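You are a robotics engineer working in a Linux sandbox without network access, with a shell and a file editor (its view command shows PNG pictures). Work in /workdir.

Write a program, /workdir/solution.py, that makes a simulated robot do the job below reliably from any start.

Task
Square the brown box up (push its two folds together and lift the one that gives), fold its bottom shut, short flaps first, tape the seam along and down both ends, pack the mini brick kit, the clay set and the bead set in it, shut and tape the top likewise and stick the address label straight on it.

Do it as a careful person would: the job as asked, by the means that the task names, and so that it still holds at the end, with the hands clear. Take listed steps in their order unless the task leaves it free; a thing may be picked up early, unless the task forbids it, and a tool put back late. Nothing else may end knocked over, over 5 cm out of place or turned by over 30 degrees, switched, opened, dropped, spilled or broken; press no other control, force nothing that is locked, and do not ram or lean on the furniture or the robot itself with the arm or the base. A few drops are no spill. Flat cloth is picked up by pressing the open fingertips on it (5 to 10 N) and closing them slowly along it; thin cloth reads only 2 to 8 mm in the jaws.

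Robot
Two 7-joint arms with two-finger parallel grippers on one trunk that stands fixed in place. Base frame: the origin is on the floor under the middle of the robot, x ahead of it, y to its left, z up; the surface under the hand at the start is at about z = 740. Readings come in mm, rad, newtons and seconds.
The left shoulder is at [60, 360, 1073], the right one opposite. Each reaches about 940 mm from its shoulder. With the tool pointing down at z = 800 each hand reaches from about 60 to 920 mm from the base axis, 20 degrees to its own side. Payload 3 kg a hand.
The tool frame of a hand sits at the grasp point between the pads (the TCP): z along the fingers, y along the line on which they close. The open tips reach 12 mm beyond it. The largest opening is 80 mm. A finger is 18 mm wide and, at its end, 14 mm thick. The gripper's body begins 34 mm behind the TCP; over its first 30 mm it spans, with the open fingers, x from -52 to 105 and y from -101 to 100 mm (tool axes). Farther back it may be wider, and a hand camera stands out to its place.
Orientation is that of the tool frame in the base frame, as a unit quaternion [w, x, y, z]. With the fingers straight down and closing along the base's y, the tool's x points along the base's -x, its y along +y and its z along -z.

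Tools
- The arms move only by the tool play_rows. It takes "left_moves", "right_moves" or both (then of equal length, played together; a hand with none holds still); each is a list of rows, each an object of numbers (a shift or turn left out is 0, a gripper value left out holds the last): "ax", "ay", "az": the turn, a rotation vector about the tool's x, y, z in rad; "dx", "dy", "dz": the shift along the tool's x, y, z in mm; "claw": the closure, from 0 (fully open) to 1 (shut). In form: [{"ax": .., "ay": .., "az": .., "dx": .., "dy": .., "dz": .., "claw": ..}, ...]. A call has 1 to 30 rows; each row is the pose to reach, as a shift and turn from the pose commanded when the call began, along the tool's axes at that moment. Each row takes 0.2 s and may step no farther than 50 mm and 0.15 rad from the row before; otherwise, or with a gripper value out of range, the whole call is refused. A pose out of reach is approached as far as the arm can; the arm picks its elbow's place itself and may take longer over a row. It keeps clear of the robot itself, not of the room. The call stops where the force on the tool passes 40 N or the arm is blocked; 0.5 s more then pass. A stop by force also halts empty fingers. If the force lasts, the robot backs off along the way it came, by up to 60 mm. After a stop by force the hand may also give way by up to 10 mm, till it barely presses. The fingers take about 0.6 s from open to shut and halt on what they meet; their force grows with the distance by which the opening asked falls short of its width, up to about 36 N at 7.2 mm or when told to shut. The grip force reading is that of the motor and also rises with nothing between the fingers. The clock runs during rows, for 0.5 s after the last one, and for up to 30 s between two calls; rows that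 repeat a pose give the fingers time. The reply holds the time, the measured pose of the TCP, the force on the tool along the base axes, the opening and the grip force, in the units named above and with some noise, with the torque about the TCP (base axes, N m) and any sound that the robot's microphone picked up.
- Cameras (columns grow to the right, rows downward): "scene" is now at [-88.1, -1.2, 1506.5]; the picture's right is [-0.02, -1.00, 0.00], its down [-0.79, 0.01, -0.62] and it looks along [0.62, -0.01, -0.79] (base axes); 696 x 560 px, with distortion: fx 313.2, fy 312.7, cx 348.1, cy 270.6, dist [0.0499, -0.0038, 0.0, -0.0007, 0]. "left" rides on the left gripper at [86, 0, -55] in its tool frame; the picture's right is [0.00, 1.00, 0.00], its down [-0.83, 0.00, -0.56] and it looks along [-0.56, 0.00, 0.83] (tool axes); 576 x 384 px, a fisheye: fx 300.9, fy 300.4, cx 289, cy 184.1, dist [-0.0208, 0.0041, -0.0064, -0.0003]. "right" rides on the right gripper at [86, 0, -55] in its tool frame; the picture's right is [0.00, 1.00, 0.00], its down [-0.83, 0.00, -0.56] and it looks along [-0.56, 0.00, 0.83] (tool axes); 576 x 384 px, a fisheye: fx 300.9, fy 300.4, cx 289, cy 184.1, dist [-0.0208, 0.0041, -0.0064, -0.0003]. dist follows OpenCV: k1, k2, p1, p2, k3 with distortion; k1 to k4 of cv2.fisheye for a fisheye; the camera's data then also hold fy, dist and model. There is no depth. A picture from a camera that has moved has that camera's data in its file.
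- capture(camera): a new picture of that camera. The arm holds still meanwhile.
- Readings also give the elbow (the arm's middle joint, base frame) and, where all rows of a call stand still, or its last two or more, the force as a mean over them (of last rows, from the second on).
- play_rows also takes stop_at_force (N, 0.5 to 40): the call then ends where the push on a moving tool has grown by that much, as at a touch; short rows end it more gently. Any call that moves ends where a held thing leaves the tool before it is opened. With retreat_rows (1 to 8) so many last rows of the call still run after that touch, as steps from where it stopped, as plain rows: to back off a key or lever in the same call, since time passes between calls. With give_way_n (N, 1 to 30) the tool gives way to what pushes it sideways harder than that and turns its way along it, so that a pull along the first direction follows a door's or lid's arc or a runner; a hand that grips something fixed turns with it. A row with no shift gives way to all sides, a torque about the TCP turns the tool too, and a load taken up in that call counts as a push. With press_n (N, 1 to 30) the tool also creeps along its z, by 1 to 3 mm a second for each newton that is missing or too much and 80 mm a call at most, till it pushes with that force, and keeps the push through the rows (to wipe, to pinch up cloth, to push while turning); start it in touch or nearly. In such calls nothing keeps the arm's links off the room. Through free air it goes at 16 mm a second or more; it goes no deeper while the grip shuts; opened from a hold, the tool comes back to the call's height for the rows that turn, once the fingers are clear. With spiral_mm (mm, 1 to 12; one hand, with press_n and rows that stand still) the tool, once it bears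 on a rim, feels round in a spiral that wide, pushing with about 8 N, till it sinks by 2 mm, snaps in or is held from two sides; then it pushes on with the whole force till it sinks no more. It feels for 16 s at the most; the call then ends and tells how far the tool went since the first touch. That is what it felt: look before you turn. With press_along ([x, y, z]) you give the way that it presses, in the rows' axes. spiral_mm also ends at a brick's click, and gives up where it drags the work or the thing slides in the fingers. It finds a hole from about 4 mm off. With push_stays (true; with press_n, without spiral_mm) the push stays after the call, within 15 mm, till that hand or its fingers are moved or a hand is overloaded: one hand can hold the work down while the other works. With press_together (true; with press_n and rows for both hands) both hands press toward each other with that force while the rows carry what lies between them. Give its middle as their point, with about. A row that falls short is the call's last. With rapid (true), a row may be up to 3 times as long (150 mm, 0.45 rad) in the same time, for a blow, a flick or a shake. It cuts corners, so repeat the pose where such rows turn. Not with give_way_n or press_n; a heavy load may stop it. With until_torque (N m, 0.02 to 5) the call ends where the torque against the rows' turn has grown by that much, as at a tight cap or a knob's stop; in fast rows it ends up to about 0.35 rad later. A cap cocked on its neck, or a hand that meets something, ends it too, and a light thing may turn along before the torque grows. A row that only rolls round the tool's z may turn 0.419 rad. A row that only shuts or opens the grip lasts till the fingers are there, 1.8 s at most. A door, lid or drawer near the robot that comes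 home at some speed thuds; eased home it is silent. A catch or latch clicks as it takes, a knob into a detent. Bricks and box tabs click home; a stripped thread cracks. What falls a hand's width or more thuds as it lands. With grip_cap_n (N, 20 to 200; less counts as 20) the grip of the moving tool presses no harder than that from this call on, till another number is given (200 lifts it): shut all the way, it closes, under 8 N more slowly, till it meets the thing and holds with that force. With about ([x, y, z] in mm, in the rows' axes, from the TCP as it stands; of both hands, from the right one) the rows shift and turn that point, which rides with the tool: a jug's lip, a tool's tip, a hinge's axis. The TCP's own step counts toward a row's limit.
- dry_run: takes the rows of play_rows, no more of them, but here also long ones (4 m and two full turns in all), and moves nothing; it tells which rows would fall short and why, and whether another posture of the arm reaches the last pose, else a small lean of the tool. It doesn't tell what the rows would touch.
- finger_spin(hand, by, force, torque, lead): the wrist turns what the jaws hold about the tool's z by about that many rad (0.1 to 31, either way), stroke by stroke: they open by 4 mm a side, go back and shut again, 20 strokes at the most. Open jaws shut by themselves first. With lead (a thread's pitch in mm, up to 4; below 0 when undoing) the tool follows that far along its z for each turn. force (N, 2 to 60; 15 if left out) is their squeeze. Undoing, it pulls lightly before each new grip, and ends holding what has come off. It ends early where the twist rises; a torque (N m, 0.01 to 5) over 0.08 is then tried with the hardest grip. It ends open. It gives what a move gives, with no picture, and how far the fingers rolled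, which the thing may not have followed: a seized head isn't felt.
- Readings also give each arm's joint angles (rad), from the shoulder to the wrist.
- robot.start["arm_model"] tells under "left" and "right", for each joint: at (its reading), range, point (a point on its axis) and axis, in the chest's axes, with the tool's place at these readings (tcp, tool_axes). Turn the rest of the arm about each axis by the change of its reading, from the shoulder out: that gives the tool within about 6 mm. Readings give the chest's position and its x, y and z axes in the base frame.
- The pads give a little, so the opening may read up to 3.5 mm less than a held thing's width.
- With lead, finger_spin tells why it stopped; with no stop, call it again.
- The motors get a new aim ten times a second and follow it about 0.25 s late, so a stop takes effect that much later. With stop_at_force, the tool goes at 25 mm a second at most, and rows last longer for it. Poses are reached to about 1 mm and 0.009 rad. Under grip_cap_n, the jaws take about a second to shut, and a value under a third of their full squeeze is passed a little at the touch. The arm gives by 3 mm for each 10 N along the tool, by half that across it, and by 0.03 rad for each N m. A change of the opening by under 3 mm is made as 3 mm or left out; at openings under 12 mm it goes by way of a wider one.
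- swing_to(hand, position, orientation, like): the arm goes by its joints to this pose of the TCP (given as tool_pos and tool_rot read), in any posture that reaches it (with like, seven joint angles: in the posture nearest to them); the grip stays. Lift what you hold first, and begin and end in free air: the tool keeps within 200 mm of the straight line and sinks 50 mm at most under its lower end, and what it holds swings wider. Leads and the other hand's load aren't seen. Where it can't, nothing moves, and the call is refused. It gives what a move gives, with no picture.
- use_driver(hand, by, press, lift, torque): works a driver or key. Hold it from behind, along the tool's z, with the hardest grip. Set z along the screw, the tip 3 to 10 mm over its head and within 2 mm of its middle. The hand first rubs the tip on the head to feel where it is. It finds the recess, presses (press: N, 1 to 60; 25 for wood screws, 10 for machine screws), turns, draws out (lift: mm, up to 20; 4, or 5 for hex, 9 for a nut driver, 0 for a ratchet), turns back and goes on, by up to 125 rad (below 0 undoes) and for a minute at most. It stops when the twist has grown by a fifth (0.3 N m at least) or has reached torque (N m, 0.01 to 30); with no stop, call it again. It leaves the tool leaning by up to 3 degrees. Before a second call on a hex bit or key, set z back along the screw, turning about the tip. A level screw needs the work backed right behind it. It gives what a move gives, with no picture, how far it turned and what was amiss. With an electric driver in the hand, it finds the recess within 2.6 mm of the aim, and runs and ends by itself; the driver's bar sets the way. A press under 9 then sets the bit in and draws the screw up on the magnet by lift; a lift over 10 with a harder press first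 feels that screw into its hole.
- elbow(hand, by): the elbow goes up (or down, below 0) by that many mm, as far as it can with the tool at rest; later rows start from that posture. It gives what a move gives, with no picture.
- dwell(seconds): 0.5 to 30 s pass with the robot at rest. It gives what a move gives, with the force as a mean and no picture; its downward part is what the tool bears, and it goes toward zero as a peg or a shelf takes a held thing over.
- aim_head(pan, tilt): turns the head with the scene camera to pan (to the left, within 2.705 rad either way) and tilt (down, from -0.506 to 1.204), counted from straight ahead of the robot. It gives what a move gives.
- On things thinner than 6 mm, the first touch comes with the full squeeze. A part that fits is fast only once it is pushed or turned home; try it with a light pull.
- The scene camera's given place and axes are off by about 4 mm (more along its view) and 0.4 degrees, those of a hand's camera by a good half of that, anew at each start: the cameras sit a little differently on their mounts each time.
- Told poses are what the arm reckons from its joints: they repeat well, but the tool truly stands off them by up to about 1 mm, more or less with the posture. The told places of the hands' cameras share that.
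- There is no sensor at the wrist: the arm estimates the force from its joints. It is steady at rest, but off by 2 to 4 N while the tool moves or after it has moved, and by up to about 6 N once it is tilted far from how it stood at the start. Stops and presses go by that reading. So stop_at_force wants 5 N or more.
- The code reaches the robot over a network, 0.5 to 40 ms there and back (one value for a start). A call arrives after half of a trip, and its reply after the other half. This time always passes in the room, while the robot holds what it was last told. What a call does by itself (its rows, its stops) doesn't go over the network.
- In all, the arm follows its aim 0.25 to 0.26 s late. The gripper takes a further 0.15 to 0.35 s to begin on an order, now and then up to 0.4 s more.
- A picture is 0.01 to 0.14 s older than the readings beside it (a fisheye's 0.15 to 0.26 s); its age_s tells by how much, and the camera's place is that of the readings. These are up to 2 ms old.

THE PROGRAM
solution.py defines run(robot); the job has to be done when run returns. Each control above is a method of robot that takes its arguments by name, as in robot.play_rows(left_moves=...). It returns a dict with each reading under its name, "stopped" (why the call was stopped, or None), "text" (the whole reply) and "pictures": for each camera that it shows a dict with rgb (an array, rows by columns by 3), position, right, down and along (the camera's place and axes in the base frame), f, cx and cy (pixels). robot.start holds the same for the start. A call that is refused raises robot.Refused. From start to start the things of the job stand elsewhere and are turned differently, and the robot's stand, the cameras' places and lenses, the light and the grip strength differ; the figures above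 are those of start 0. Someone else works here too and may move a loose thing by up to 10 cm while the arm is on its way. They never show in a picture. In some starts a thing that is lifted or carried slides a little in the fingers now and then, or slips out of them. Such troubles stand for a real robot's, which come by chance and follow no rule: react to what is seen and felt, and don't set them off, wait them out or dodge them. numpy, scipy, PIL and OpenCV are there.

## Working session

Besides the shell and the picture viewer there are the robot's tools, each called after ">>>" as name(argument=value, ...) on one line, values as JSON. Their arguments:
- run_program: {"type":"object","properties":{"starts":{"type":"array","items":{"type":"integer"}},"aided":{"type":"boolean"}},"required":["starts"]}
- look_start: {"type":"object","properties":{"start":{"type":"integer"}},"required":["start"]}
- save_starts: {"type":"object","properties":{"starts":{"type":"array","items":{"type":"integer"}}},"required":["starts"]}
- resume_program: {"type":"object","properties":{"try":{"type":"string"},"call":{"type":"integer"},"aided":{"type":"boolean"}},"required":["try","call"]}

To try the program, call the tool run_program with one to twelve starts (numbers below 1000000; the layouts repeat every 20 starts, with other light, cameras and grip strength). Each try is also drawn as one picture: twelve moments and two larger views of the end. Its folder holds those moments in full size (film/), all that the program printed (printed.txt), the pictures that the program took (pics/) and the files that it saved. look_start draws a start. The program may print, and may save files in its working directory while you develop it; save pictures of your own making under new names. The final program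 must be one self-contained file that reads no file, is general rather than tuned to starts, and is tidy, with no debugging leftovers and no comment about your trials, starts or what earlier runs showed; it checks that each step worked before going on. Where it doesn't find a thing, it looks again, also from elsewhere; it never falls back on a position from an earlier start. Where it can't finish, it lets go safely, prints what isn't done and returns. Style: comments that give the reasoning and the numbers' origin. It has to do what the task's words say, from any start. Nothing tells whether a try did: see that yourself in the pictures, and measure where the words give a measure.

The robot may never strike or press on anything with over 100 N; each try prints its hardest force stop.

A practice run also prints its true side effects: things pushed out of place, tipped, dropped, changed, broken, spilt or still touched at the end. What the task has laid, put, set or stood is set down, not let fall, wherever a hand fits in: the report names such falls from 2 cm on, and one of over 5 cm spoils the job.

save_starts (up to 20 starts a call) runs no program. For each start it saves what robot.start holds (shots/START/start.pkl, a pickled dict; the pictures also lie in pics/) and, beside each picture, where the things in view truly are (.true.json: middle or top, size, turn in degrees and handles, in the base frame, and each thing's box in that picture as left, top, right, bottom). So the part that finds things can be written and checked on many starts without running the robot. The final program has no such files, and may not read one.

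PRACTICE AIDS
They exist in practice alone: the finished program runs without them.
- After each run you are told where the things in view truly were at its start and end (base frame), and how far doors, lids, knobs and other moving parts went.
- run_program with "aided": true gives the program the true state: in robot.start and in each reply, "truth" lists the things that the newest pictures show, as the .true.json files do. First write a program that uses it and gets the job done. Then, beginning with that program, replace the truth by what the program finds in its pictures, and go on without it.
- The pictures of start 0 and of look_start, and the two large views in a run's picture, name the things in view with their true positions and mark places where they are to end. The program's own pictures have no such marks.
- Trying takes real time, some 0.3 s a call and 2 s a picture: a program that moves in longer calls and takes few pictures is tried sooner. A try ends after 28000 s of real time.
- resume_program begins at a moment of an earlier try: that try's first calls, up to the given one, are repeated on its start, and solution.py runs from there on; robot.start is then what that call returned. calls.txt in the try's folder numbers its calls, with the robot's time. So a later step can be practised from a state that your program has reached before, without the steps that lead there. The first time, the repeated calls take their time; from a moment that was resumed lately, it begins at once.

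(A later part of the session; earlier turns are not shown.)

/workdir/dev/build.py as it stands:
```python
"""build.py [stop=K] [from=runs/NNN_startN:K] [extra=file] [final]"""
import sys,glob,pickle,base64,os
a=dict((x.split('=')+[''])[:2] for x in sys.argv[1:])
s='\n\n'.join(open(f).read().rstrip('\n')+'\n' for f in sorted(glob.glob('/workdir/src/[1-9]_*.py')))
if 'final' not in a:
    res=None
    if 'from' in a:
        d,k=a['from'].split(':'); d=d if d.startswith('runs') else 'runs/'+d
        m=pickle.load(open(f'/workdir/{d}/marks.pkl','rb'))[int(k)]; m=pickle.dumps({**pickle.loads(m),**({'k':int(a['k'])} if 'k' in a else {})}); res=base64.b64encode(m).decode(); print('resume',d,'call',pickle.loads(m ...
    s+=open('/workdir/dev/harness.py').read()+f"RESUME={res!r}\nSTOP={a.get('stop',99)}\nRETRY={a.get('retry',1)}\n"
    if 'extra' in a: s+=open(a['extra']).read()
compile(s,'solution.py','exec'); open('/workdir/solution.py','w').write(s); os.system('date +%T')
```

```bash
cd /workdir && cat src/1_geometry.py src/3_vision.py
```

```text
"""Square, close, tape, pack and label a cardboard box with two arms.

The flat box is pushed open between the hands and stood on its top flaps, so that its bottom can be folded and
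taped from above.  It is then turned upright, packed, shut and taped in the same way, and labelled.

Things are found by colour and measured by fitting their known shapes to the outlines in the pictures.  Where on
the table each stage is done is planned from the room there and from the arms' kinematics.  Every contact is felt
for in small steps, and the tape is followed by its sounds.  `Job`, at the end, holds the steps in their order.

Lengths are mm, angles degrees (joints rad), forces N, all in the base frame.  A pose is a pair (position, rotation
matrix).  A place is (x, y, yaw) on the table.  The robot's figures come from its data sheet, the things' sizes are
measured on them, and the offsets in the paths follow from these two.
"""
import contextlib
import itertools
import math
import re

import cv2
import numpy as np
from scipy.spatial.distance import cdist
from scipy.spatial.transform import Rotation

X, Y, Z = np.eye(3)
HANDS = ("left", "right")
TABLE = 740.0  # its stated height; contacts that need it to the millimetre are felt for


class Trouble(Exception):
    """A step did not work."""


# ---------------------------------------------------------------------------------- geometry
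def vec(*parts):
    return np.array(parts, float)


def norm(v):
    return float(np.linalg.norm(v))


def unit(v):
    return np.asarray(v, float) / norm(v)


def cosd(angle):
    return math.cos(math.radians(angle))


def sind(angle):
    return math.sin(math.radians(angle))


def wrap(angle, period=360):
    return (angle + period / 2) % period - period / 2


def apart(place, other):
    """How far two places differ.  A degree counts as 2 mm, which is how far it moves the box's ends."""
    return math.hypot(*(place - other)[:2], 2 * wrap(place[2] - other[2]))


def heading(yaw):
    return vec(cosd(yaw), sind(yaw), 0)


def turn(axis, angle):
    return Rotation.from_rotvec(unit(axis) * math.radians(angle)).as_matrix()


def rotvec(R):
    return Rotation.from_matrix(R).as_rotvec()


def lean(toward, angle=0.0):
    """Fingers down, tipped by `angle` toward a level direction; the camera is on the other side."""
    z = toward * sind(angle) - Z * cosd(angle)
    x = -toward * cosd(angle) - Z * sind(angle)
    return np.column_stack([x, np.cross(z, x), z])


def put(point, R, spot):
    """The pose with orientation R in which `spot` (tool axes) is at `point`."""
    return point - R @ spot, R


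def blend(a, b, share):
    return (a[0] + (b[0] - a[0]) * share,
            a[1] @ Rotation.from_rotvec(rotvec(a[1].T @ b[1]) * share).as_matrix())


def subdivide(paths, shift, swing):
    """Cuts the hands' paths into the same number of steps of at most `shift` mm and `swing` rad."""
    out = {hand: [path[0]] for hand, path in paths.items()}
    for ends in zip(*(zip(path, path[1:]) for path in paths.values())):
        n = max(1, math.ceil(max(max(norm(b[0] - a[0]) / shift, norm(rotvec(a[1].T @ b[1])) / swing)
                                 for a, b in ends) - 1e-6))
        for hand, (a, b) in zip(paths, ends):
            out[hand] += [blend(a, b, (k + 1) / n) for k in range(n)]
    return out


def raised(pose, height):
    return vec(pose[0][0], pose[0][1], max(pose[0][2], height)), pose[1]


def shifted(pose, shift):
    return pose[0] + shift, pose[1]


def brick(xs, ys, zs):
    """The corners of an axis-parallel block."""
    return np.array(list(itertools.product(xs, ys, zs)), float)


def drum(x, y, radius, zs):
    """Corners that stand for an upright cylinder."""
    return np.array([(x + radius * cosd(a), y + radius * sind(a), z)
                     for a in range(0, 360, 15) for z in zs])


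def placed(parts, place):
    """Parts given about a point on the table, moved to `place`."""
    R = turn(Z, place[2])
    return [part @ R.T + (place[0], place[1], TABLE) for part in parts]


# ---------------------------------------------------------------------------------- seeing
# Hue, saturation and brightness ranges after dividing the picture by the table's grey.  The
# saturation bounds lie half-way between a thing's own and the table's, which puts outlines right.
COLOURS = {
    "brown": ((20, 44), (0.26, 0.60), (0.2, 9)),
    "green": ((85, 160), (0.17, 9), (0.2, 9)),
    "blue": ((185, 225), (0.15, 9), (0.25, 9)),
    "purple": ((250, 325), (0.15, 9), (0.25, 9)),
    "red": ((-16, 14), (0.45, 9), (0.3, 9)),
    "black": ((-20, 340), (0, 0.4), (0, 0.8)),
    "white": ((-20, 340), (0, 0.22), (1.24, 9)),
}
GLOSSY = ("green", "blue", "purple", "red")


class View:
    """A picture redrawn as a pinhole camera's, so that straight edges are straight."""

    FOCAL, WIDTH, HEIGHT = 300.0, 840, 560  # the cameras' own resolution in the middle, and room for their rims

    def __init__(self, pic, balls, cast=None, shift=0.0):
        """`balls` wrap the robot, `cast` is this camera's grey if known, `shift` corrects its told place."""
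        self.eye = np.array(pic["position"], float) + shift
        self.axes = np.array([pic["right"], pic["down"], pic["along"]], float)
        self.error = 2.0 if pic["model"] == "fisheye" else 7.0  # mm; the scene camera's is 4 mm and 0.4 degrees
        x, y = np.meshgrid((np.arange(self.WIDTH) - self.WIDTH / 2) / self.FOCAL,
                           (np.arange(self.HEIGHT) - self.HEIGHT / 2) / self.FOCAL)
        column, row = self.distort(pic, x, y)
        rgb = cv2.remap(cv2.GaussianBlur(pic["rgb"].astype(np.float32), (0, 0), 0.6), column, row,
                        cv2.INTER_LINEAR)
        rows, columns = pic["rgb"].shape[:2]
        self.valid = (column > 1) & (column < columns - 2) & (row > 1) & (row < rows - 2)
        rays = (np.dstack([x, y, np.ones_like(x)]) @ self.axes).astype(np.float32)
        rays /= np.linalg.norm(rays, axis=2, keepdims=True)
        for centre, radius in balls:  # what the robot hides tells nothing
            distance = norm(centre - self.eye)
            if distance > radius:
                toward = unit(centre - self.eye).astype(np.float32)
                self.valid &= rays @ toward < math.sqrt(1 - (radius / distance) ** 2)
        ground = self.eye + rays * ((TABLE - self.eye[2]) / np.minimum(rays[..., 2:], -1e-3))
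        # Things are looked for around the arms' reach (farther ahead, as tall ones seem to lie beyond their feet),
        # and the grey is taken from the table right before the robot.
        self.near = (np.abs(ground[..., 0] - 900) < 740) & (np.abs(ground[..., 1] + 240) < 720)
        middle = self.valid & (np.abs(ground[..., 0] - 530) < 230) & (np.abs(ground[..., 1] + 150) < 400)
        self.grey = self.table_grey(rgb[middle][::7] + 1, cast)
        self.hsv = cv2.cvtColor((rgb / self.grey).astype(np.float32), cv2.COLOR_RGB2HSV)
        self.hsv[..., 0] -= 360 * (self.hsv[..., 0] > 340)

    @staticmethod
    def distort(pic, x, y):
        """The picture's pixel for each ray, by OpenCV's two lens models."""
        k, r = pic["dist"], np.hypot(x, y) + 1e-9
        if pic["model"] == "fisheye":
            t = np.arctan(r)
            scale = t * np.polyval([k[3], k[2], k[1], k[0], 1], t * t) / r
            x, y = x * scale, y * scale
        else:
            scale = np.polyval([k[4], k[1], k[0], 1], r * r)
            x, y = (x * scale + 2 * k[2] * x * y + k[3] * (r * r + 2 * x * x),
                    y * scale + 2 * k[3] * x * y + k[2] * (r * r + 2 * y * y))
        return (pic["f"] * x + pic["cx"]).astype(np.float32), (pic["fy"] * y + pic["cy"]).astype(np.float32)

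    @staticmethod
    def table_grey(samples, cast):
        """The table's colour: the median of the nearly grey samples.  A known cast is kept."""
        tint = np.log(samples / (1.0 if cast is None else cast))
        grey = samples[np.ptp(tint, axis=1) < (0.33 if cast is None else 0.15)]
        if len(grey) < 300:
            return vec(125, 120, 110) if cast is None else cast
        level = np.median(grey, 0)
        return level if cast is None else cast * level.sum() / cast.sum()

    def depth(self, points):
        return np.maximum((points - self.eye) @ self.axes[2], 15)

    def pixels(self, points):
        across = (points - self.eye) @ self.axes[:2].T
        return across / self.depth(points)[..., None] * self.FOCAL + (self.WIDTH / 2, self.HEIGHT / 2)

    def at_height(self, pixels, z):
        rays = np.c_[(pixels - (self.WIDTH / 2, self.HEIGHT / 2)) / self.FOCAL, np.ones(len(pixels))] @ self.axes
        return self.eye + rays * (z - self.eye[2]) / np.minimum(rays[:, 2:], -1e-3)

    def mask(self, colour):
        low, high = np.array(COLOURS[colour], float).T
        hsv = self.hsv.copy()
        if colour in GLOSSY:  # glare adds white, which thins the colour as much as it brightens it
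            hsv[..., 1] *= np.maximum(hsv[..., 2], 1)
        return cv2.inRange(hsv, low, high) // 255 * self.valid.astype(np.uint8)

    def silhouette(self, parts):
        image = np.zeros(self.valid.shape, np.uint8)
        for part in parts:
            hull = cv2.convexHull(np.round(self.pixels(part) * 16).astype(np.int32))
            cv2.fillConvexPoly(image, hull, 1, shift=4)
        return image

    def blobs(self, mask, bridge):
        """The outlines of the patches of a mask that lie over the work table, the largest first."""
        mask = cv2.morphologyEx(mask * self.near, cv2.MORPH_OPEN, np.ones((2, 2), np.uint8), anchor=(0, 0))
        mask = cv2.morphologyEx(mask, cv2.MORPH_CLOSE, np.ones((bridge, bridge), np.uint8))
        found = cv2.findContours(mask, cv2.RETR_EXTERNAL, cv2.CHAIN_APPROX_SIMPLE)[0]
        return sorted((c for c in found if cv2.contourArea(c) > 25), key=cv2.contourArea, reverse=True)


def sample(image, pixels):
    pixels = pixels.astype(np.float32)
    return cv2.remap(image.astype(np.float32), pixels[..., 0], pixels[..., 1], cv2.INTER_LINEAR)


def cover(views, masks, parts):
    """The share of what the views see of the parts that lies on the masks."""
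    shown = [view.silhouette(parts) * view.valid for view in views]
    return sum((area * mask).sum() for area, mask in zip(shown, masks)) / (sum(area.sum() for area in shown) + 1)


def outline(view, parts):
    """Points on the outline of a set of convex parts.

    Gives their weights on the corners, their outward normals, and the share of its edge that each stands for.
    """
    weights, normals, shares, first = [], [], [], 0
    count = sum(len(part) for part in parts)
    for part in parts:
        pixels, depth = view.pixels(part), view.depth(part)
        hull = cv2.convexHull(pixels.astype(np.float32), returnPoints=False)[:, 0]
        for a, b in zip(hull, np.roll(hull, -1)):
            edge = pixels[b] - pixels[a]
            n = min(60, round(norm(edge) / 4))
            if n and min(depth[a], depth[b]) > 15:
                share = (np.arange(n) + 0.5) / n
                w = np.zeros((n, count))
                w[:, first + a], w[:, first + b] = 1 - share, share
                weights.append(w)
                normals += [unit((edge[1], -edge[0]))] * n
                shares += [min(norm(part[b] - part[a]) / 60, 1) / max(n, 6)] * n
        first += len(part)
    if not weights:
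        return np.zeros((0, count)), np.zeros((0, 2)), np.zeros(0)
    weights, normals = np.vstack(weights), np.array(normals)
    beyond = (view.pixels(weights @ np.vstack(parts)) + 2.5 * normals)[None]
    free = (sample(view.silhouette(parts), beyond)[0] < 0.1) & (sample(view.valid, beyond)[0] > 0.9)
    return weights[free], normals[free], np.array(shares)[free]


def fit(views, masks, shape, guess, spread, reaches=(24, 16, 10, 6, 4, 4)):
    """Moves the parameters of shape(x) (convex parts) till its outline lies on the masks' edges.

    Across each point of the outline the mask is summed over a short line, which tells how far off the edge
    is; the lines get shorter round by round (`reaches`).  `spread` is how far each parameter may plausibly be from
    the guess.  Gives the parameters, the share of the visible outline that lies on an edge, and their uncertainty.
    """
    guess, spread = np.array(guess, float), np.array(spread, float)
    x = guess.copy()
    for reach in reaches:
        parts = shape(x)
        corners = np.vstack(parts)
        nudged = [np.vstack(shape(x + 0.1 * step)) for step in np.eye(len(x))]
        gram, pull = np.diag(spread ** -2), (guess - x) / spread ** 2
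        seen = agreed = 0
        for view, mask in zip(views, masks):
            weights, normals, shares = outline(view, parts)
            if not len(weights):
                continue
            points = weights @ corners
            pixels, zoom = view.pixels(points), view.FOCAL / view.depth(points)
            step = np.maximum(zoom, 1)  # the lines go by pixels, or by mm where these are longer
            line = pixels[:, None] + (normals * step[:, None])[:, None] * np.arange(-reach, reach + 1)[:, None]
            profile, clear = sample(mask, line), sample(view.valid, line).min(1) > 0.9
            offset = profile.sum(1) - reach - 0.5
            edge = clear & (profile[:, 0] > 0.5) & (profile[:, -1] < 0.5)
            slope = np.column_stack([((view.pixels(weights @ c) - pixels) * normals).sum(1) for c in nudged]) * 10
            # The points of an edge err together, so a whole edge counts as three measurements.
            trust = 3 * shares * edge / (1 + (view.error * zoom) ** 2) / (1 + (offset / (0.4 * reach)) ** 2)
            gram += slope.T @ (slope * trust[:, None])
            pull += slope.T @ (offset * step * trust)
            seen += shares @ clear
            agreed += shares @ (edge & (np.abs(offset) < 3))
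        x += np.linalg.solve(gram, pull)
    return x, agreed / (seen + 0.5), np.sqrt(np.diag(np.linalg.inv(gram)))
```

```bash
cd /workdir && python dev/build.py final && python dev/lint.py; cp solution.py final_072.py; wc -l solution.py; grep -n -i "trial\|start [0-9]\|run [0-9]\|debug\|pickle\|open(" solution.py | head
```

```text
12:30:48
no doc ['__init__', '__init__', '__init__', '__init__']
long [] 2490
2490 solution.py
```

>>> run_program(starts=[112,113,114,115,116,117,118,119,120,121,122,124])

```text
start 112: the program ran to its end; ended at 803 s after 668 calls; force stops 0; side effects: none; picture: runs/072_start112/film.png
truly, at the start (base frame, mm): brown box middle [455.0, -199.0, 742.0], turned -100.0 degrees; mini brick kit middle [350.0, 79.0, 760.0], turned 106.0 degrees; brown box inside top [411.0, -191.0, 828.0], turned -100.0 degrees; clay set middle [458.0, 157.0, 760.0], turned 82.0 degrees; bead set middle [663.0, -345.0, 757.0], turned 149.0 degrees; address label middle [640.0, 80.0, 815.0], turned -66.0 degrees; label feeder middle [664.0, 91.0, 777.0], turned -66.0 degrees; brown box back wall middle [424.0, -366.0, 752.0], turned to 178.0 degrees (shut 90.0, open 0.0); brown box back bottom flap middle [332.0, -349.0, 752.0], turned to 0.0 degrees (shut 90.0, open 0.0); brown box back top flap middle [517.0, -383.0, 752.0], turned to 0.0 degrees (shut 90.0, open 0.0); brown box front bottom flap middle [363.0, -182.0, 742.0], turned to 0.0 degrees (shut 90.0, open 0.0); brown box left wall middle [461.0, -164.0, 749.0], turned to 2.0 degrees (shut 90.0, open 0.0); brown box left bottom flap middle [373.0, -148.0, 749.0], turned to 0.0 degrees (shut 90.0, open 0.0); brown box front top flap middle [547.0, -216.0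, 742.0], turned to 0.0 degrees (shut 90.0, open 0.0); brown box left top flap middle [550.0, -181.0, 749.0], turned to 0.0 degrees (shut 90.0, open 0.0); red tape gun middle [503.0, -622.0, 769.0], turned 32.0 degrees
truly, at the end (base frame, mm): brown box middle [507.0, -243.0, 792.0], turned -120.0 degrees; address label middle [387.0, -191.0, 845.0], turned 150.0 degrees; brown box left top flap middle [471.0, -133.0, 839.0], turned to 89.9 degrees (shut 90.0, open 0.0); brown box right top flap middle [391.0, -269.0, 839.0], turned to 89.9 degrees (shut 90.0, open 0.0); brown box left wall middle [492.0, -96.0, 792.0], turned to 89.0 degrees (shut 90.0, open 0.0); brown box front top flap middle [469.0, -222.0, 843.0], turned to 90.2 degrees (shut 90.0, open 0.0); brown box back top flap middle [392.0, -180.0, 843.0], turned to 90.2 degrees (shut 90.0, open 0.0); brown box right wall middle [369.0, -306.0, 792.0], turned to 89.0 degrees (shut 90.0, open 0.0); red tape gun middle [503.0, -622.0, 769.0], turned 34.0 degrees; label feeder middle [664.0, 91.0, 777.0], turned -66.0 degrees; brown box back wall middle [355.0, -159.0, 792.0], turned to 91.0 degrees (shut 90.0, open 0.0)
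truly, parts that move: brown box back wall turns from 90 (shut) to 0 (open) degrees: 178 at the start, 45 to 178 on the way, 91 at the end; brown box back bottom flap turns from 90 (shut) to 0 (open) degrees: 0 at the start, 0 to 90.5 on the way, 90 at the end; brown box back top flap turns from 90 (shut) to 0 (open) degrees: 0 at the start, -82.9 to 90.3 on the way, 90.2 at the end; brown box front bottom flap turns from 90 (shut) to 0 (open) degrees: 0 at the start, 0 to 90.5 on the way, 90 at the end; brown box left wall turns from 90 (shut) to 0 (open) degrees: 2 at the start, 2 to 135 on the way, 89 at the end; brown box left bottom flap turns from 90 (shut) to 0 (open) degrees: 0 at the start, 0 to 161.2 on the way, 89.7 at the end; brown box front top flap turns from 90 (shut) to 0 (open) degrees: 0 at the start, -82.4 to 90.5 on the way, 90.2 at the end; brown box left top flap turns from 90 (shut) to 0 (open) degrees: 0 at the start, 0 to 118.4 on the way, 89.9 at the end
The box is packed, taped and labelled.

start 113: the program ran to its end; ended at 830 s after 677 calls; force stops 0; side effects: order clay was dropped, not set down; clay set was let fall 7 cm into its place; picture: runs/072_start113/film.png
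truly, at the start (base frame, mm): brown box middle [470.0, -55.0, 742.0], turned -90.0 degrees; mini brick kit middle [432.0, 252.0, 760.0], turned 28.0 degrees; brown box inside top [425.0, -55.0, 828.0], turned -90.0 degrees; clay set middle [683.0, -29.0, 760.0], turned 62.0 degrees; bead set middle [690.0, -221.0, 757.0], turned 65.0 degrees; address label middle [570.0, 220.0, 815.0], turned -90.0 degrees; brown box back top flap middle [564.0, -225.0, 752.0], turned to 0.0 degrees (shut 90.0, open 0.0); brown box back wall middle [470.0, -225.0, 752.0], turned to 178.0 degrees (shut 90.0, open 0.0); label feeder middle [596.0, 220.0, 777.0], turned -90.0 degrees; brown box back bottom flap middle [376.0, -225.0, 752.0], turned to 0.0 degrees (shut 90.0, open 0.0); brown box front top flap middle [564.0, -55.0, 742.0], turned to 0.0 degrees (shut 90.0, open 0.0); brown box left top flap middle [560.0, -20.0, 749.0], turned to 0.0 degrees (shut 90.0, open 0.0); red tape gun middle [479.0, -496.0, 769.0], turned 10.0 degrees; brown box left wall middle [470.0, -20.0, 749.0], turned to 2.0 degrees (shut 90.0, open 0.0); brown box front bottom flap middle [376.0, -55.0, 742.0], turned to 0.0 degrees (shut 90.0, open 0.0); box leaflet middle [869.0, -160.0, 873.0], turned -90.0 degrees
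truly, at the end (base frame, mm): brown box middle [511.0, -179.0, 792.0], turned -112.0 degrees; address label middle [386.0, -132.0, 845.0], turned 159.0 degrees; brown box left top flap middle [459.0, -77.0, 839.0], turned to 89.9 degrees (shut 90.0, open 0.0); brown box right top flap middle [399.0, -222.0, 839.0], turned to 89.9 degrees (shut 90.0, open 0.0); brown box left wall middle [474.0, -36.0, 792.0], turned to 88.0 degrees (shut 90.0, open 0.0); brown box front top flap middle [471.0, -163.0, 843.0], turned to 90.1 degrees (shut 90.0, open 0.0); brown box right wall middle [384.0, -263.0, 792.0], turned to 88.0 degrees (shut 90.0, open 0.0); red tape gun middle [491.0, -490.0, 769.0], turned 10.0 degrees; brown box back top flap middle [388.0, -136.0, 843.0], turned to 90.2 degrees (shut 90.0, open 0.0); label feeder middle [596.0, 220.0, 777.0], turned -90.0 degrees; brown box back wall middle [347.0, -121.0, 792.0], turned to 92.0 degrees (shut 90.0, open 0.0)
truly, parts that move: brown box back top flap turns from 90 (shut) to 0 (open) degrees: 0 at the start, -82.6 to 90.3 on the way, 90.2 at the end; brown box back wall turns from 90 (shut) to 0 (open) degrees: 178 at the start, 45.4 to 178 on the way, 92 at the end; brown box back bottom flap turns from 90 (shut) to 0 (open) degrees: 0 at the start, 0 to 90.4 on the way, 90 at the end; brown box front top flap turns from 90 (shut) to 0 (open) degrees: 0 at the start, -81.3 to 90.4 on the way, 90.1 at the end; brown box left top flap turns from 90 (shut) to 0 (open) degrees: 0 at the start, 0 to 123.1 on the way, 89.9 at the end; brown box left wall turns from 90 (shut) to 0 (open) degrees: 2 at the start, 2 to 134.6 on the way, 88 at the end; brown box front bottom flap turns from 90 (shut) to 0 (open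) degrees: 0 at the start, 0 to 90.4 on the way, 90 at the end; brown box left bottom flap turns from 90 (shut) to 0 (open) degrees: 0 at the start, 0 to 165.1 on the way, 89.7 at the end
The box is packed, taped and labelled.

start 114: the program ran to its end; ended at 859 s after 676 calls; force stops 0; side effects: none; picture: runs/072_start114/film.png
truly, at the start (base frame, mm): brown box middle [549.0, -15.0, 742.0], turned -64.0 degrees; mini brick kit middle [419.0, 355.0, 760.0], turned -161.0 degrees; brown box inside top [509.0, -35.0, 828.0], turned -64.0 degrees; clay set middle [454.0, 195.0, 760.0], turned -158.0 degrees; bead set middle [729.0, 137.0, 757.0], turned -4.0 degrees; address label middle [692.0, 250.0, 815.0], turned -87.0 degrees; brown box left bottom flap middle [453.0, -23.0, 749.0], turned to 0.0 degrees (shut 90.0, open 0.0); label feeder middle [718.0, 252.0, 777.0], turned -87.0 degrees; brown box front bottom flap middle [465.0, -57.0, 742.0], turned to 0.0 degrees (shut 90.0, open 0.0); brown box left wall middle [534.0, 16.0, 749.0], turned to 2.0 degrees (shut 90.0, open 0.0); brown box back bottom flap middle [540.0, -209.0, 752.0], turned to 0.0 degrees (shut 90.0, open 0.0); brown box left top flap middle [615.0, 56.0, 749.0], turned to 0.0 degrees (shut 90.0, open 0.0); brown box back wall middle [624.0, -168.0, 752.0], turned to 178.0 degrees (shut 90.0, open 0.0); brown box front top flap middle [633.0, 26.0, 742.0], turned to 0.0 degrees (shut 90.0, open 0.0); brown box back top flap middle [708.0, -127.0, 752.0], turned to 0.0 degrees (shut 90.0, open 0.0)
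truly, at the end (base frame, mm): brown box middle [510.0, -178.0, 792.0], turned -112.0 degrees; address label middle [391.0, -146.0, 845.0], turned 158.0 degrees; brown box left top flap middle [460.0, -75.0, 839.0], turned to 89.9 degrees (shut 90.0, open 0.0); brown box right top flap middle [398.0, -220.0, 839.0], turned to 89.9 degrees (shut 90.0, open 0.0); brown box left wall middle [475.0, -34.0, 792.0], turned to 88.4 degrees (shut 90.0, open 0.0); brown box front top flap middle [470.0, -162.0, 843.0], turned to 90.2 degrees (shut 90.0, open 0.0); brown box right wall middle [383.0, -260.0, 792.0], turned to 88.4 degrees (shut 90.0, open 0.0); brown box back top flap middle [388.0, -133.0, 843.0], turned to 90.2 degrees (shut 90.0, open 0.0); red tape gun middle [594.0, -438.0, 769.0], turned 21.0 degrees; brown box back wall middle [348.0, -117.0, 792.0], turned to 91.6 degrees (shut 90.0, open 0.0)
truly, parts that move: brown box left bottom flap turns from 90 (shut) to 0 (open) degrees: 0 at the start, 0 to 161.9 on the way, 89.7 at the end; brown box front bottom flap turns from 90 (shut) to 0 (open) degrees: 0 at the start, 0 to 90.4 on the way, 90 at the end; brown box left wall turns from 90 (shut) to 0 (open) degrees: 2 at the start, 2 to 134.6 on the way, 88.4 at the end; brown box back bottom flap turns from 90 (shut) to 0 (open) degrees: 0 at the start, 0 to 90.5 on the way, 90 at the end; brown box left top flap turns from 90 (shut) to 0 (open) degrees: 0 at the start, 0 to 119.2 on the way, 89.9 at the end; brown box back wall turns from 90 (shut) to 0 (open) degrees: 178 at the start, 45.4 to 178 on the way, 91.6 at the end; brown box front top flap turns from 90 (shut) to 0 (open) degrees: 0 at the start, -82.7 to 90.5 on the way, 90.2 at the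 end; brown box back top flap turns from 90 (shut) to 0 (open) degrees: 0 at the start, -82.8 to 90.3 on the way, 90.2 at the end
The box is packed, taped and labelled.

start 115: the program ran to its end; ended at 888 s after 727 calls; force stops 0; side effects: none; picture: runs/072_start115/film.png
truly, at the start (base frame, mm): brown box middle [420.0, -55.0, 742.0], turned -90.0 degrees; mini brick kit middle [308.0, 217.0, 760.0], turned 74.0 degrees; brown box inside top [375.0, -55.0, 828.0], turned -90.0 degrees; clay set middle [408.0, 239.0, 760.0], turned 96.0 degrees; bead set middle [647.0, -61.0, 757.0], turned 80.0 degrees; address label middle [520.0, 220.0, 815.0], turned -90.0 degrees; label feeder middle [546.0, 220.0, 777.0], turned -90.0 degrees; brown box back top flap middle [514.0, -225.0, 752.0], turned to 0.0 degrees (shut 90.0, open 0.0); brown box front top flap middle [514.0, -55.0, 742.0], turned to 0.0 degrees (shut 90.0, open 0.0); brown box left top flap middle [510.0, -20.0, 749.0], turned to 0.0 degrees (shut 90.0, open 0.0); brown box back wall middle [420.0, -225.0, 752.0], turned to 178.0 degrees (shut 90.0, open 0.0); box leaflet middle [819.0, -160.0, 873.0], turned -90.0 degrees; brown box left wall middle [420.0, -20.0, 749.0], turned to 2.0 degrees (shut 90.0, open 0.0); brown box back bottom flap middle [326.0, -225.0, 752.0], turned to 0.0 degrees (shut 90.0, open 0.0); brown box left bottom flap middle [330.0, -20.0, 749.0], turned to 0.0 degrees (shut 90.0, open 0.0); brown box front bottom flap middle [326.0, -55.0, 742.0], turned to 0.0 degrees (shut 90.0, open 0.0)
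truly, at the end (base frame, mm): brown box middle [512.0, -185.0, 792.0], turned -111.0 degrees; address label middle [392.0, -143.0, 845.0], turned 159.0 degrees; brown box left top flap middle [459.0, -83.0, 839.0], turned to 89.9 degrees (shut 90.0, open 0.0); brown box right top flap middle [401.0, -229.0, 839.0], turned to 89.9 degrees (shut 90.0, open 0.0); brown box left wall middle [473.0, -42.0, 792.0], turned to 88.5 degrees (shut 90.0, open 0.0); brown box front top flap middle [471.0, -170.0, 843.0], turned to 90.2 degrees (shut 90.0, open 0.0); brown box right wall middle [386.0, -270.0, 792.0], turned to 88.5 degrees (shut 90.0, open 0.0); red tape gun middle [431.0, -491.0, 769.0], turned 11.0 degrees; brown box back top flap middle [388.0, -143.0, 843.0], turned to 90.2 degrees (shut 90.0, open 0.0); label feeder middle [546.0, 220.0, 777.0], turned -90.0 degrees; brown box back wall middle [348.0, -127.0, 792.0], turned to 91.5 degrees (shut 90.0, open 0.0)
truly, parts that move: brown box back top flap turns from 90 (shut) to 0 (open) degrees: 0 at the start, -82.8 to 90.3 on the way, 90.2 at the end; brown box front top flap turns from 90 (shut) to 0 (open) degrees: 0 at the start, -82.8 to 90.5 on the way, 90.2 at the end; brown box left top flap turns from 90 (shut) to 0 (open) degrees: 0 at the start, 0 to 124.2 on the way, 89.9 at the end; brown box back wall turns from 90 (shut) to 0 (open) degrees: 178 at the start, 45.1 to 178 on the way, 91.5 at the end; brown box left wall turns from 90 (shut) to 0 (open) degrees: 2 at the start, 2 to 134.9 on the way, 88.5 at the end; brown box back bottom flap turns from 90 (shut) to 0 (open) degrees: 0 at the start, 0 to 90.4 on the way, 90 at the end; brown box left bottom flap turns from 90 (shut) to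 0 (open) degrees: 0 at the start, 0 to 166.3 on the way, 89.7 at the end; brown box front bottom flap turns from 90 (shut) to 0 (open) degrees: 0 at the start, 0 to 90.5 on the way, 90 at the end
The box is packed, taped and labelled.

start 116: the program ran to its end; ended at 1044 s after 852 calls; force stops 0; side effects: none; picture: runs/072_start116/film.png
truly, at the start (base frame, mm): brown box middle [452.0, -43.0, 742.0], turned -96.0 degrees; mini brick kit middle [445.0, 237.0, 760.0], turned 88.0 degrees; brown box inside top [407.0, -38.0, 828.0], turned -96.0 degrees; clay set middle [548.0, 193.0, 760.0], turned 78.0 degrees; bead set middle [655.0, -250.0, 757.0], turned 125.0 degrees; address label middle [670.0, 152.0, 815.0], turned -70.0 degrees; label feeder middle [694.0, 161.0, 777.0], turned -70.0 degrees; brown box back top flap middle [527.0, -221.0, 752.0], turned to 0.0 degrees (shut 90.0, open 0.0); brown box back wall middle [434.0, -211.0, 752.0], turned to 178.0 degrees (shut 90.0, open 0.0); brown box front top flap middle [545.0, -52.0, 742.0], turned to 0.0 degrees (shut 90.0, open 0.0); brown box left top flap middle [545.0, -17.0, 749.0], turned to 0.0 degrees (shut 90.0, open 0.0); brown box left wall middle [456.0, -8.0, 749.0], turned to 2.0 degrees (shut 90.0, open 0.0); brown box back bottom flap middle [341.0, -202.0, 752.0], turned to 0.0 degrees (shut 90.0, open 0.0); brown box front bottom flap middle [359.0, -33.0, 742.0], turned to 0.0 degrees (shut 90.0, open 0.0); brown box left bottom flap middle [366.0, 2.0, 749.0], turned to 0.0 degrees (shut 90.0, open 0.0); box leaflet middle [901.0, -115.0, 873.0], turned -94.0 degrees
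truly, at the end (base frame, mm): brown box middle [510.0, -178.0, 792.0], turned -112.0 degrees; address label middle [387.0, -140.0, 845.0], turned 159.0 degrees; brown box left top flap middle [459.0, -75.0, 839.0], turned to 89.9 degrees (shut 90.0, open 0.0); brown box right top flap middle [398.0, -220.0, 839.0], turned to 89.9 degrees (shut 90.0, open 0.0); brown box left wall middle [474.0, -35.0, 792.0], turned to 88.6 degrees (shut 90.0, open 0.0); brown box front top flap middle [470.0, -162.0, 843.0], turned to 90.1 degrees (shut 90.0, open 0.0); brown box right wall middle [382.0, -260.0, 792.0], turned to 88.6 degrees (shut 90.0, open 0.0); brown box back top flap middle [387.0, -133.0, 843.0], turned to 90.1 degrees (shut 90.0, open 0.0); red tape gun middle [535.0, -510.0, 769.0], turned 20.0 degrees; label feeder middle [694.0, 161.0, 777.0], turned -70.0 degrees; brown box back wall middle [347.0, -117.0, 792.0], turned to 91.4 degrees (shut 90.0, open 0.0)
truly, parts that move: brown box back top flap turns from 90 (shut) to 0 (open) degrees: 0 at the start, -82.5 to 90.3 on the way, 90.1 at the end; brown box back wall turns from 90 (shut) to 0 (open) degrees: 178 at the start, 45.3 to 178 on the way, 91.4 at the end; brown box front top flap turns from 90 (shut) to 0 (open) degrees: 0 at the start, -81.7 to 90.5 on the way, 90.1 at the end; brown box left top flap turns from 90 (shut) to 0 (open) degrees: 0 at the start, 0 to 120.1 on the way, 89.9 at the end; brown box left wall turns from 90 (shut) to 0 (open) degrees: 2 at the start, 2 to 134.7 on the way, 88.6 at the end; brown box back bottom flap turns from 90 (shut) to 0 (open) degrees: 0 at the start, 0 to 90.5 on the way, 90 at the end; brown box front bottom flap turns from 90 (shut) to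 0 (open) degrees: 0 at the start, 0 to 90.4 on the way, 90 at the end; brown box left bottom flap turns from 90 (shut) to 0 (open) degrees: 0 at the start, 0 to 162.2 on the way, 89.7 at the end
Could not shut and tape the top: the tape gun has slipped in the fingers.
The box is packed, taped and labelled.

start 117: the program ran to its end; ended at 884 s after 720 calls; force stops 0; side effects: none; picture: runs/072_start117/film.png
truly, at the start (base frame, mm): brown box middle [513.0, -89.0, 742.0], turned -104.0 degrees; mini brick kit middle [374.0, 169.0, 760.0], turned -88.0 degrees; brown box inside top [469.0, -79.0, 828.0], turned -104.0 degrees; clay set middle [485.0, 138.0, 760.0], turned 101.0 degrees; bead set middle [701.0, -311.0, 757.0], turned -66.0 degrees; address label middle [639.0, 183.0, 815.0], turned -117.0 degrees; brown box back top flap middle [564.0, -276.0, 752.0], turned to 0.0 degrees (shut 90.0, open 0.0); label feeder middle [662.0, 171.0, 777.0], turned -117.0 degrees; brown box back wall middle [473.0, -254.0, 752.0], turned to 178.0 degrees (shut 90.0, open 0.0); brown box front top flap middle [604.0, -111.0, 742.0], turned to 0.0 degrees (shut 90.0, open 0.0); brown box left top flap middle [608.0, -76.0, 749.0], turned to 0.0 degrees (shut 90.0, open 0.0); box leaflet middle [916.0, -301.0, 873.0], turned -92.0 degrees; red tape gun middle [605.0, -533.0, 769.0], turned 6.0 degrees; brown box left wall middle [521.0, -55.0, 749.0], turned to 2.0 degrees (shut 90.0, open 0.0); brown box back bottom flap middle [382.0, -232.0, 752.0], turned to 0.0 degrees (shut 90.0, open 0.0); brown box left bottom flap middle [434.0, -34.0, 749.0], turned to 0.0 degrees (shut 90.0, open 0.0)
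truly, at the end (base frame, mm): brown box middle [506.0, -185.0, 792.0], turned -112.0 degrees; address label middle [385.0, -135.0, 845.0], turned 157.0 degrees; brown box left top flap middle [456.0, -81.0, 839.0], turned to 89.9 degrees (shut 90.0, open 0.0); brown box right top flap middle [395.0, -227.0, 839.0], turned to 89.9 degrees (shut 90.0, open 0.0); brown box left wall middle [471.0, -41.0, 792.0], turned to 88.7 degrees (shut 90.0, open 0.0); brown box front top flap middle [466.0, -169.0, 843.0], turned to 90.1 degrees (shut 90.0, open 0.0); brown box right wall middle [379.0, -267.0, 792.0], turned to 88.7 degrees (shut 90.0, open 0.0); brown box back top flap middle [384.0, -139.0, 843.0], turned to 90.2 degrees (shut 90.0, open 0.0); label feeder middle [662.0, 171.0, 777.0], turned -117.0 degrees; red tape gun middle [611.0, -530.0, 769.0], turned 7.0 degrees; brown box back wall middle [344.0, -123.0, 792.0], turned to 91.3 degrees (shut 90.0, open 0.0)
truly, parts that move: brown box back top flap turns from 90 (shut) to 0 (open) degrees: 0 at the start, -82.6 to 90.3 on the way, 90.2 at the end; brown box back wall turns from 90 (shut) to 0 (open) degrees: 178 at the start, 45.2 to 178 on the way, 91.3 at the end; brown box front top flap turns from 90 (shut) to 0 (open) degrees: 0 at the start, -81.7 to 90.5 on the way, 90.1 at the end; brown box left top flap turns from 90 (shut) to 0 (open) degrees: 0 at the start, 0 to 124.5 on the way, 89.9 at the end; brown box left wall turns from 90 (shut) to 0 (open) degrees: 2 at the start, 2 to 134.8 on the way, 88.7 at the end; brown box back bottom flap turns from 90 (shut) to 0 (open) degrees: 0 at the start, 0 to 90.5 on the way, 90 at the end; brown box left bottom flap turns from 90 (shut) to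 0 (open) degrees: 0 at the start, 0 to 163.6 on the way, 89.7 at the end; brown box front bottom flap turns from 90 (shut) to 0 (open) degrees: 0 at the start, 0 to 90.5 on the way, 90 at the end
Could not pack the brick kit: the brick kit is not seen in the box.
The box is packed, taped and labelled.

start 118: the program ran to its end; ended at 888 s after 702 calls; force stops 0; side effects: none; picture: runs/072_start118/film.png
truly, at the start (base frame, mm): brown box middle [394.0, -231.0, 742.0], turned -86.0 degrees; mini brick kit middle [315.0, 156.0, 760.0], turned -86.0 degrees; brown box inside top [349.0, -234.0, 828.0], turned -86.0 degrees; clay set middle [414.0, 227.0, 760.0], turned 109.0 degrees; bead set middle [642.0, -90.0, 757.0], turned 178.0 degrees; address label middle [437.0, 12.0, 815.0], turned -104.0 degrees; brown box back top flap middle [499.0, -394.0, 752.0], turned to 0.0 degrees (shut 90.0, open 0.0); brown box back wall middle [405.0, -400.0, 752.0], turned to 178.0 degrees (shut 90.0, open 0.0); brown box front top flap middle [487.0, -224.0, 742.0], turned to 0.0 degrees (shut 90.0, open 0.0); red tape gun middle [463.0, -612.0, 769.0], turned 25.0 degrees; brown box left top flap middle [481.0, -190.0, 749.0], turned to 0.0 degrees (shut 90.0, open 0.0); label feeder middle [463.0, 6.0, 777.0], turned -104.0 degrees; brown box left wall middle [391.0, -196.0, 749.0], turned to 2.0 degrees (shut 90.0, open 0.0); brown box back bottom flap middle [312.0, -406.0, 752.0], turned to 0.0 degrees (shut 90.0, open 0.0); box leaflet middle [841.0, -155.0, 873.0], turned -95.0 degrees; brown box front bottom flap middle [300.0, -237.0, 742.0], turned to 0.0 degrees (shut 90.0, open 0.0)
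truly, at the end (base frame, mm): brown box middle [527.0, -291.0, 792.0], turned -125.0 degrees; address label middle [423.0, -226.0, 845.0], turned 146.0 degrees; brown box left top flap middle [500.0, -179.0, 839.0], turned to 89.9 degrees (shut 90.0, open 0.0); label feeder middle [463.0, 6.0, 777.0], turned -103.0 degrees; brown box right top flap middle [409.0, -307.0, 839.0], turned to 89.9 degrees (shut 90.0, open 0.0); brown box front top flap middle [492.0, -267.0, 843.0], turned to 90.1 degrees (shut 90.0, open 0.0); brown box left wall middle [524.0, -143.0, 792.0], turned to 88.5 degrees (shut 90.0, open 0.0); brown box back top flap middle [418.0, -220.0, 843.0], turned to 90.2 degrees (shut 90.0, open 0.0); red tape gun middle [470.0, -611.0, 769.0], turned 26.0 degrees; brown box right wall middle [385.0, -343.0, 792.0], turned to 88.5 degrees (shut 90.0, open 0.0); brown box back wall middle [382.0, -196.0, 792.0], turned to 91.5 degrees (shut 90.0, open 0.0)
truly, parts that move: brown box back top flap turns from 90 (shut) to 0 (open) degrees: 0 at the start, -82.5 to 90.3 on the way, 90.2 at the end; brown box back wall turns from 90 (shut) to 0 (open) degrees: 178 at the start, 45 to 178 on the way, 91.5 at the end; brown box front top flap turns from 90 (shut) to 0 (open) degrees: 0 at the start, -82.3 to 90.5 on the way, 90.1 at the end; brown box left top flap turns from 90 (shut) to 0 (open) degrees: 0 at the start, 0 to 120.4 on the way, 89.9 at the end; brown box left wall turns from 90 (shut) to 0 (open) degrees: 2 at the start, 2 to 135 on the way, 88.5 at the end; brown box back bottom flap turns from 90 (shut) to 0 (open) degrees: 0 at the start, 0 to 90.5 on the way, 90 at the end; brown box front bottom flap turns from 90 (shut) to 0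 (open) degrees: 0 at the start, 0 to 90.4 on the way, 90 at the end; brown box left bottom flap turns from 90 (shut) to 0 (open) degrees: 0 at the start, 0 to 163.5 on the way, 89.7 at the end
The box is packed, taped and labelled.

start 119: the program ran to its end; ended at 823 s after 678 calls; force stops 0; side effects: none; picture: runs/072_start119/film.png
truly, at the start (base frame, mm): brown box middle [529.0, -124.0, 742.0], turned -111.0 degrees; mini brick kit middle [379.0, 134.0, 760.0], turned -94.0 degrees; brown box inside top [487.0, -109.0, 828.0], turned -111.0 degrees; clay set middle [510.0, 140.0, 760.0], turned -116.0 degrees; bead set middle [772.0, -133.0, 757.0], turned 101.0 degrees; address label middle [702.0, 155.0, 815.0], turned -91.0 degrees; brown box back top flap middle [557.0, -316.0, 752.0], turned to 0.0 degrees (shut 90.0, open 0.0); brown box back wall middle [469.0, -283.0, 752.0], turned to 178.0 degrees (shut 90.0, open 0.0); brown box front top flap middle [617.0, -157.0, 742.0], turned to 0.0 degrees (shut 90.0, open 0.0); brown box left top flap middle [625.0, -123.0, 749.0], turned to 0.0 degrees (shut 90.0, open 0.0); brown box back bottom flap middle [381.0, -251.0, 752.0], turned to 0.0 degrees (shut 90.0, open 0.0); brown box left wall middle [541.0, -91.0, 749.0], turned to 2.0 degrees (shut 90.0, open 0.0); red tape gun middle [581.0, -545.0, 769.0], turned 13.0 degrees; brown box front bottom flap middle [441.0, -91.0, 742.0], turned to 0.0 degrees (shut 90.0, open 0.0); brown box left bottom flap middle [457.0, -60.0, 749.0], turned to 0.0 degrees (shut 90.0, open 0.0); label feeder middle [728.0, 155.0, 777.0], turned -91.0 degrees
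truly, at the end (base frame, mm): brown box middle [509.0, -176.0, 792.0], turned -113.0 degrees; address label middle [379.0, -143.0, 845.0], turned 157.0 degrees; brown box left top flap middle [460.0, -72.0, 839.0], turned to 89.9 degrees (shut 90.0, open 0.0); brown box right top flap middle [397.0, -216.0, 839.0], turned to 89.9 degrees (shut 90.0, open 0.0); brown box left wall middle [476.0, -32.0, 792.0], turned to 88.3 degrees (shut 90.0, open 0.0); brown box front top flap middle [469.0, -159.0, 843.0], turned to 90.1 degrees (shut 90.0, open 0.0); brown box back top flap middle [387.0, -129.0, 843.0], turned to 90.2 degrees (shut 90.0, open 0.0); brown box right wall middle [381.0, -256.0, 792.0], turned to 88.3 degrees (shut 90.0, open 0.0); red tape gun middle [580.0, -543.0, 769.0], turned 15.0 degrees; brown box back wall middle [347.0, -113.0, 792.0], turned to 91.7 degrees (shut 90.0, open 0.0); label feeder middle [728.0, 155.0, 777.0], turned -91.0 degrees
truly, parts that move: brown box back top flap turns from 90 (shut) to 0 (open) degrees: 0 at the start, -82.6 to 90.3 on the way, 90.2 at the end; brown box back wall turns from 90 (shut) to 0 (open) degrees: 178 at the start, 45 to 178 on the way, 91.7 at the end; brown box front top flap turns from 90 (shut) to 0 (open) degrees: 0 at the start, -81.7 to 90.4 on the way, 90.1 at the end; brown box left top flap turns from 90 (shut) to 0 (open) degrees: 0 at the start, -0.1 to 118.4 on the way, 89.9 at the end; brown box back bottom flap turns from 90 (shut) to 0 (open) degrees: 0 at the start, 0 to 90.4 on the way, 90 at the end; brown box left wall turns from 90 (shut) to 0 (open) degrees: 2 at the start, 2 to 135 on the way, 88.3 at the end; brown box front bottom flap turns from 90 (shut) to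 0 (open) degrees: 0 at the start, 0 to 90.4 on the way, 90 at the end; brown box left bottom flap turns from 90 (shut) to 0 (open) degrees: 0 at the start, 0 to 161.9 on the way, 89.7 at the end
The box is packed, taped and labelled.

start 120: the program ran to its end; ended at 843 s after 701 calls; force stops 0; side effects: none; picture: runs/072_start120/film.png
truly, at the start (base frame, mm): brown box middle [470.0, -155.0, 742.0], turned -90.0 degrees; mini brick kit middle [347.0, 144.0, 760.0], turned 100.0 degrees; brown box inside top [425.0, -155.0, 828.0], turned -90.0 degrees; clay set middle [611.0, 2.0, 760.0], turned -175.0 degrees; bead set middle [677.0, -171.0, 757.0], turned 130.0 degrees; address label middle [570.0, 120.0, 815.0], turned -90.0 degrees; brown box back top flap middle [564.0, -325.0, 752.0], turned to 0.0 degrees (shut 90.0, open 0.0); brown box back wall middle [470.0, -325.0, 752.0], turned to 178.0 degrees (shut 90.0, open 0.0); label feeder middle [596.0, 120.0, 777.0], turned -90.0 degrees; brown box front top flap middle [564.0, -155.0, 742.0], turned to 0.0 degrees (shut 90.0, open 0.0); brown box left top flap middle [560.0, -120.0, 749.0], turned to 0.0 degrees (shut 90.0, open 0.0); brown box left wall middle [470.0, -120.0, 749.0], turned to 2.0 degrees (shut 90.0, open 0.0); box leaflet middle [869.0, -260.0, 873.0], turned -90.0 degrees; brown box back bottom flap middle [376.0, -325.0, 752.0], turned to 0.0 degrees (shut 90.0, open 0.0); brown box front bottom flap middle [376.0, -155.0, 742.0], turned to 0.0 degrees (shut 90.0, open 0.0); brown box left bottom flap middle [380.0, -120.0, 749.0], turned to 0.0 degrees (shut 90.0, open 0.0)
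truly, at the end (base frame, mm): brown box middle [511.0, -180.0, 792.0], turned -112.0 degrees; address label middle [391.0, -137.0, 845.0], turned 158.0 degrees; brown box left top flap middle [459.0, -77.0, 839.0], turned to 89.9 degrees (shut 90.0, open 0.0); brown box right top flap middle [399.0, -223.0, 839.0], turned to 89.9 degrees (shut 90.0, open 0.0); brown box left wall middle [474.0, -37.0, 792.0], turned to 88.5 degrees (shut 90.0, open 0.0); brown box front top flap middle [471.0, -164.0, 843.0], turned to 90.1 degrees (shut 90.0, open 0.0); label feeder middle [596.0, 120.0, 777.0], turned -90.0 degrees; brown box right wall middle [384.0, -263.0, 792.0], turned to 88.5 degrees (shut 90.0, open 0.0); brown box back top flap middle [388.0, -136.0, 843.0], turned to 90.2 degrees (shut 90.0, open 0.0); red tape gun middle [487.0, -594.0, 769.0], turned 11.0 degrees; brown box back wall middle [348.0, -120.0, 792.0], turned to 91.5 degrees (shut 90.0, open 0.0)
truly, parts that move: brown box back top flap turns from 90 (shut) to 0 (open) degrees: 0 at the start, -82.6 to 90.3 on the way, 90.2 at the end; brown box back wall turns from 90 (shut) to 0 (open) degrees: 178 at the start, 45.3 to 178 on the way, 91.5 at the end; brown box front top flap turns from 90 (shut) to 0 (open) degrees: 0 at the start, -81.8 to 90.5 on the way, 90.1 at the end; brown box left top flap turns from 90 (shut) to 0 (open) degrees: 0 at the start, 0 to 119.3 on the way, 89.9 at the end; brown box left wall turns from 90 (shut) to 0 (open) degrees: 2 at the start, 2 to 134.7 on the way, 88.5 at the end; brown box back bottom flap turns from 90 (shut) to 0 (open) degrees: 0 at the start, 0 to 90.5 on the way, 90 at the end; brown box front bottom flap turns from 90 (shut) to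 0 (open) degrees: 0 at the start, 0 to 90.4 on the way, 90 at the end; brown box left bottom flap turns from 90 (shut) to 0 (open) degrees: 0 at the start, 0 to 162.6 on the way, 89.7 at the end
The box is packed, taped and labelled.

start 121: the program ran to its end; ended at 850 s after 703 calls; force stops 0; side effects: none; picture: runs/072_start121/film.png
truly, at the start (base frame, mm): brown box middle [470.0, -105.0, 742.0], turned -90.0 degrees; mini brick kit middle [340.0, 155.0, 760.0], turned -90.0 degrees; brown box inside top [425.0, -105.0, 828.0], turned -90.0 degrees; clay set middle [461.0, 236.0, 760.0], turned 102.0 degrees; bead set middle [687.0, -248.0, 757.0], turned -170.0 degrees; address label middle [570.0, 170.0, 815.0], turned -90.0 degrees; label feeder middle [596.0, 170.0, 777.0], turned -90.0 degrees; brown box back wall middle [470.0, -275.0, 752.0], turned to 178.0 degrees (shut 90.0, open 0.0); brown box back top flap middle [564.0, -275.0, 752.0], turned to 0.0 degrees (shut 90.0, open 0.0); brown box front top flap middle [564.0, -105.0, 742.0], turned to 0.0 degrees (shut 90.0, open 0.0); brown box left wall middle [470.0, -70.0, 749.0], turned to 2.0 degrees (shut 90.0, open 0.0); brown box left top flap middle [560.0, -70.0, 749.0], turned to 0.0 degrees (shut 90.0, open 0.0); brown box back bottom flap middle [376.0, -275.0, 752.0], turned to 0.0 degrees (shut 90.0, open 0.0); brown box front bottom flap middle [376.0, -105.0, 742.0], turned to 0.0 degrees (shut 90.0, open 0.0); brown box left bottom flap middle [380.0, -70.0, 749.0], turned to 0.0 degrees (shut 90.0, open 0.0); box leaflet middle [869.0, -210.0, 873.0], turned -90.0 degrees
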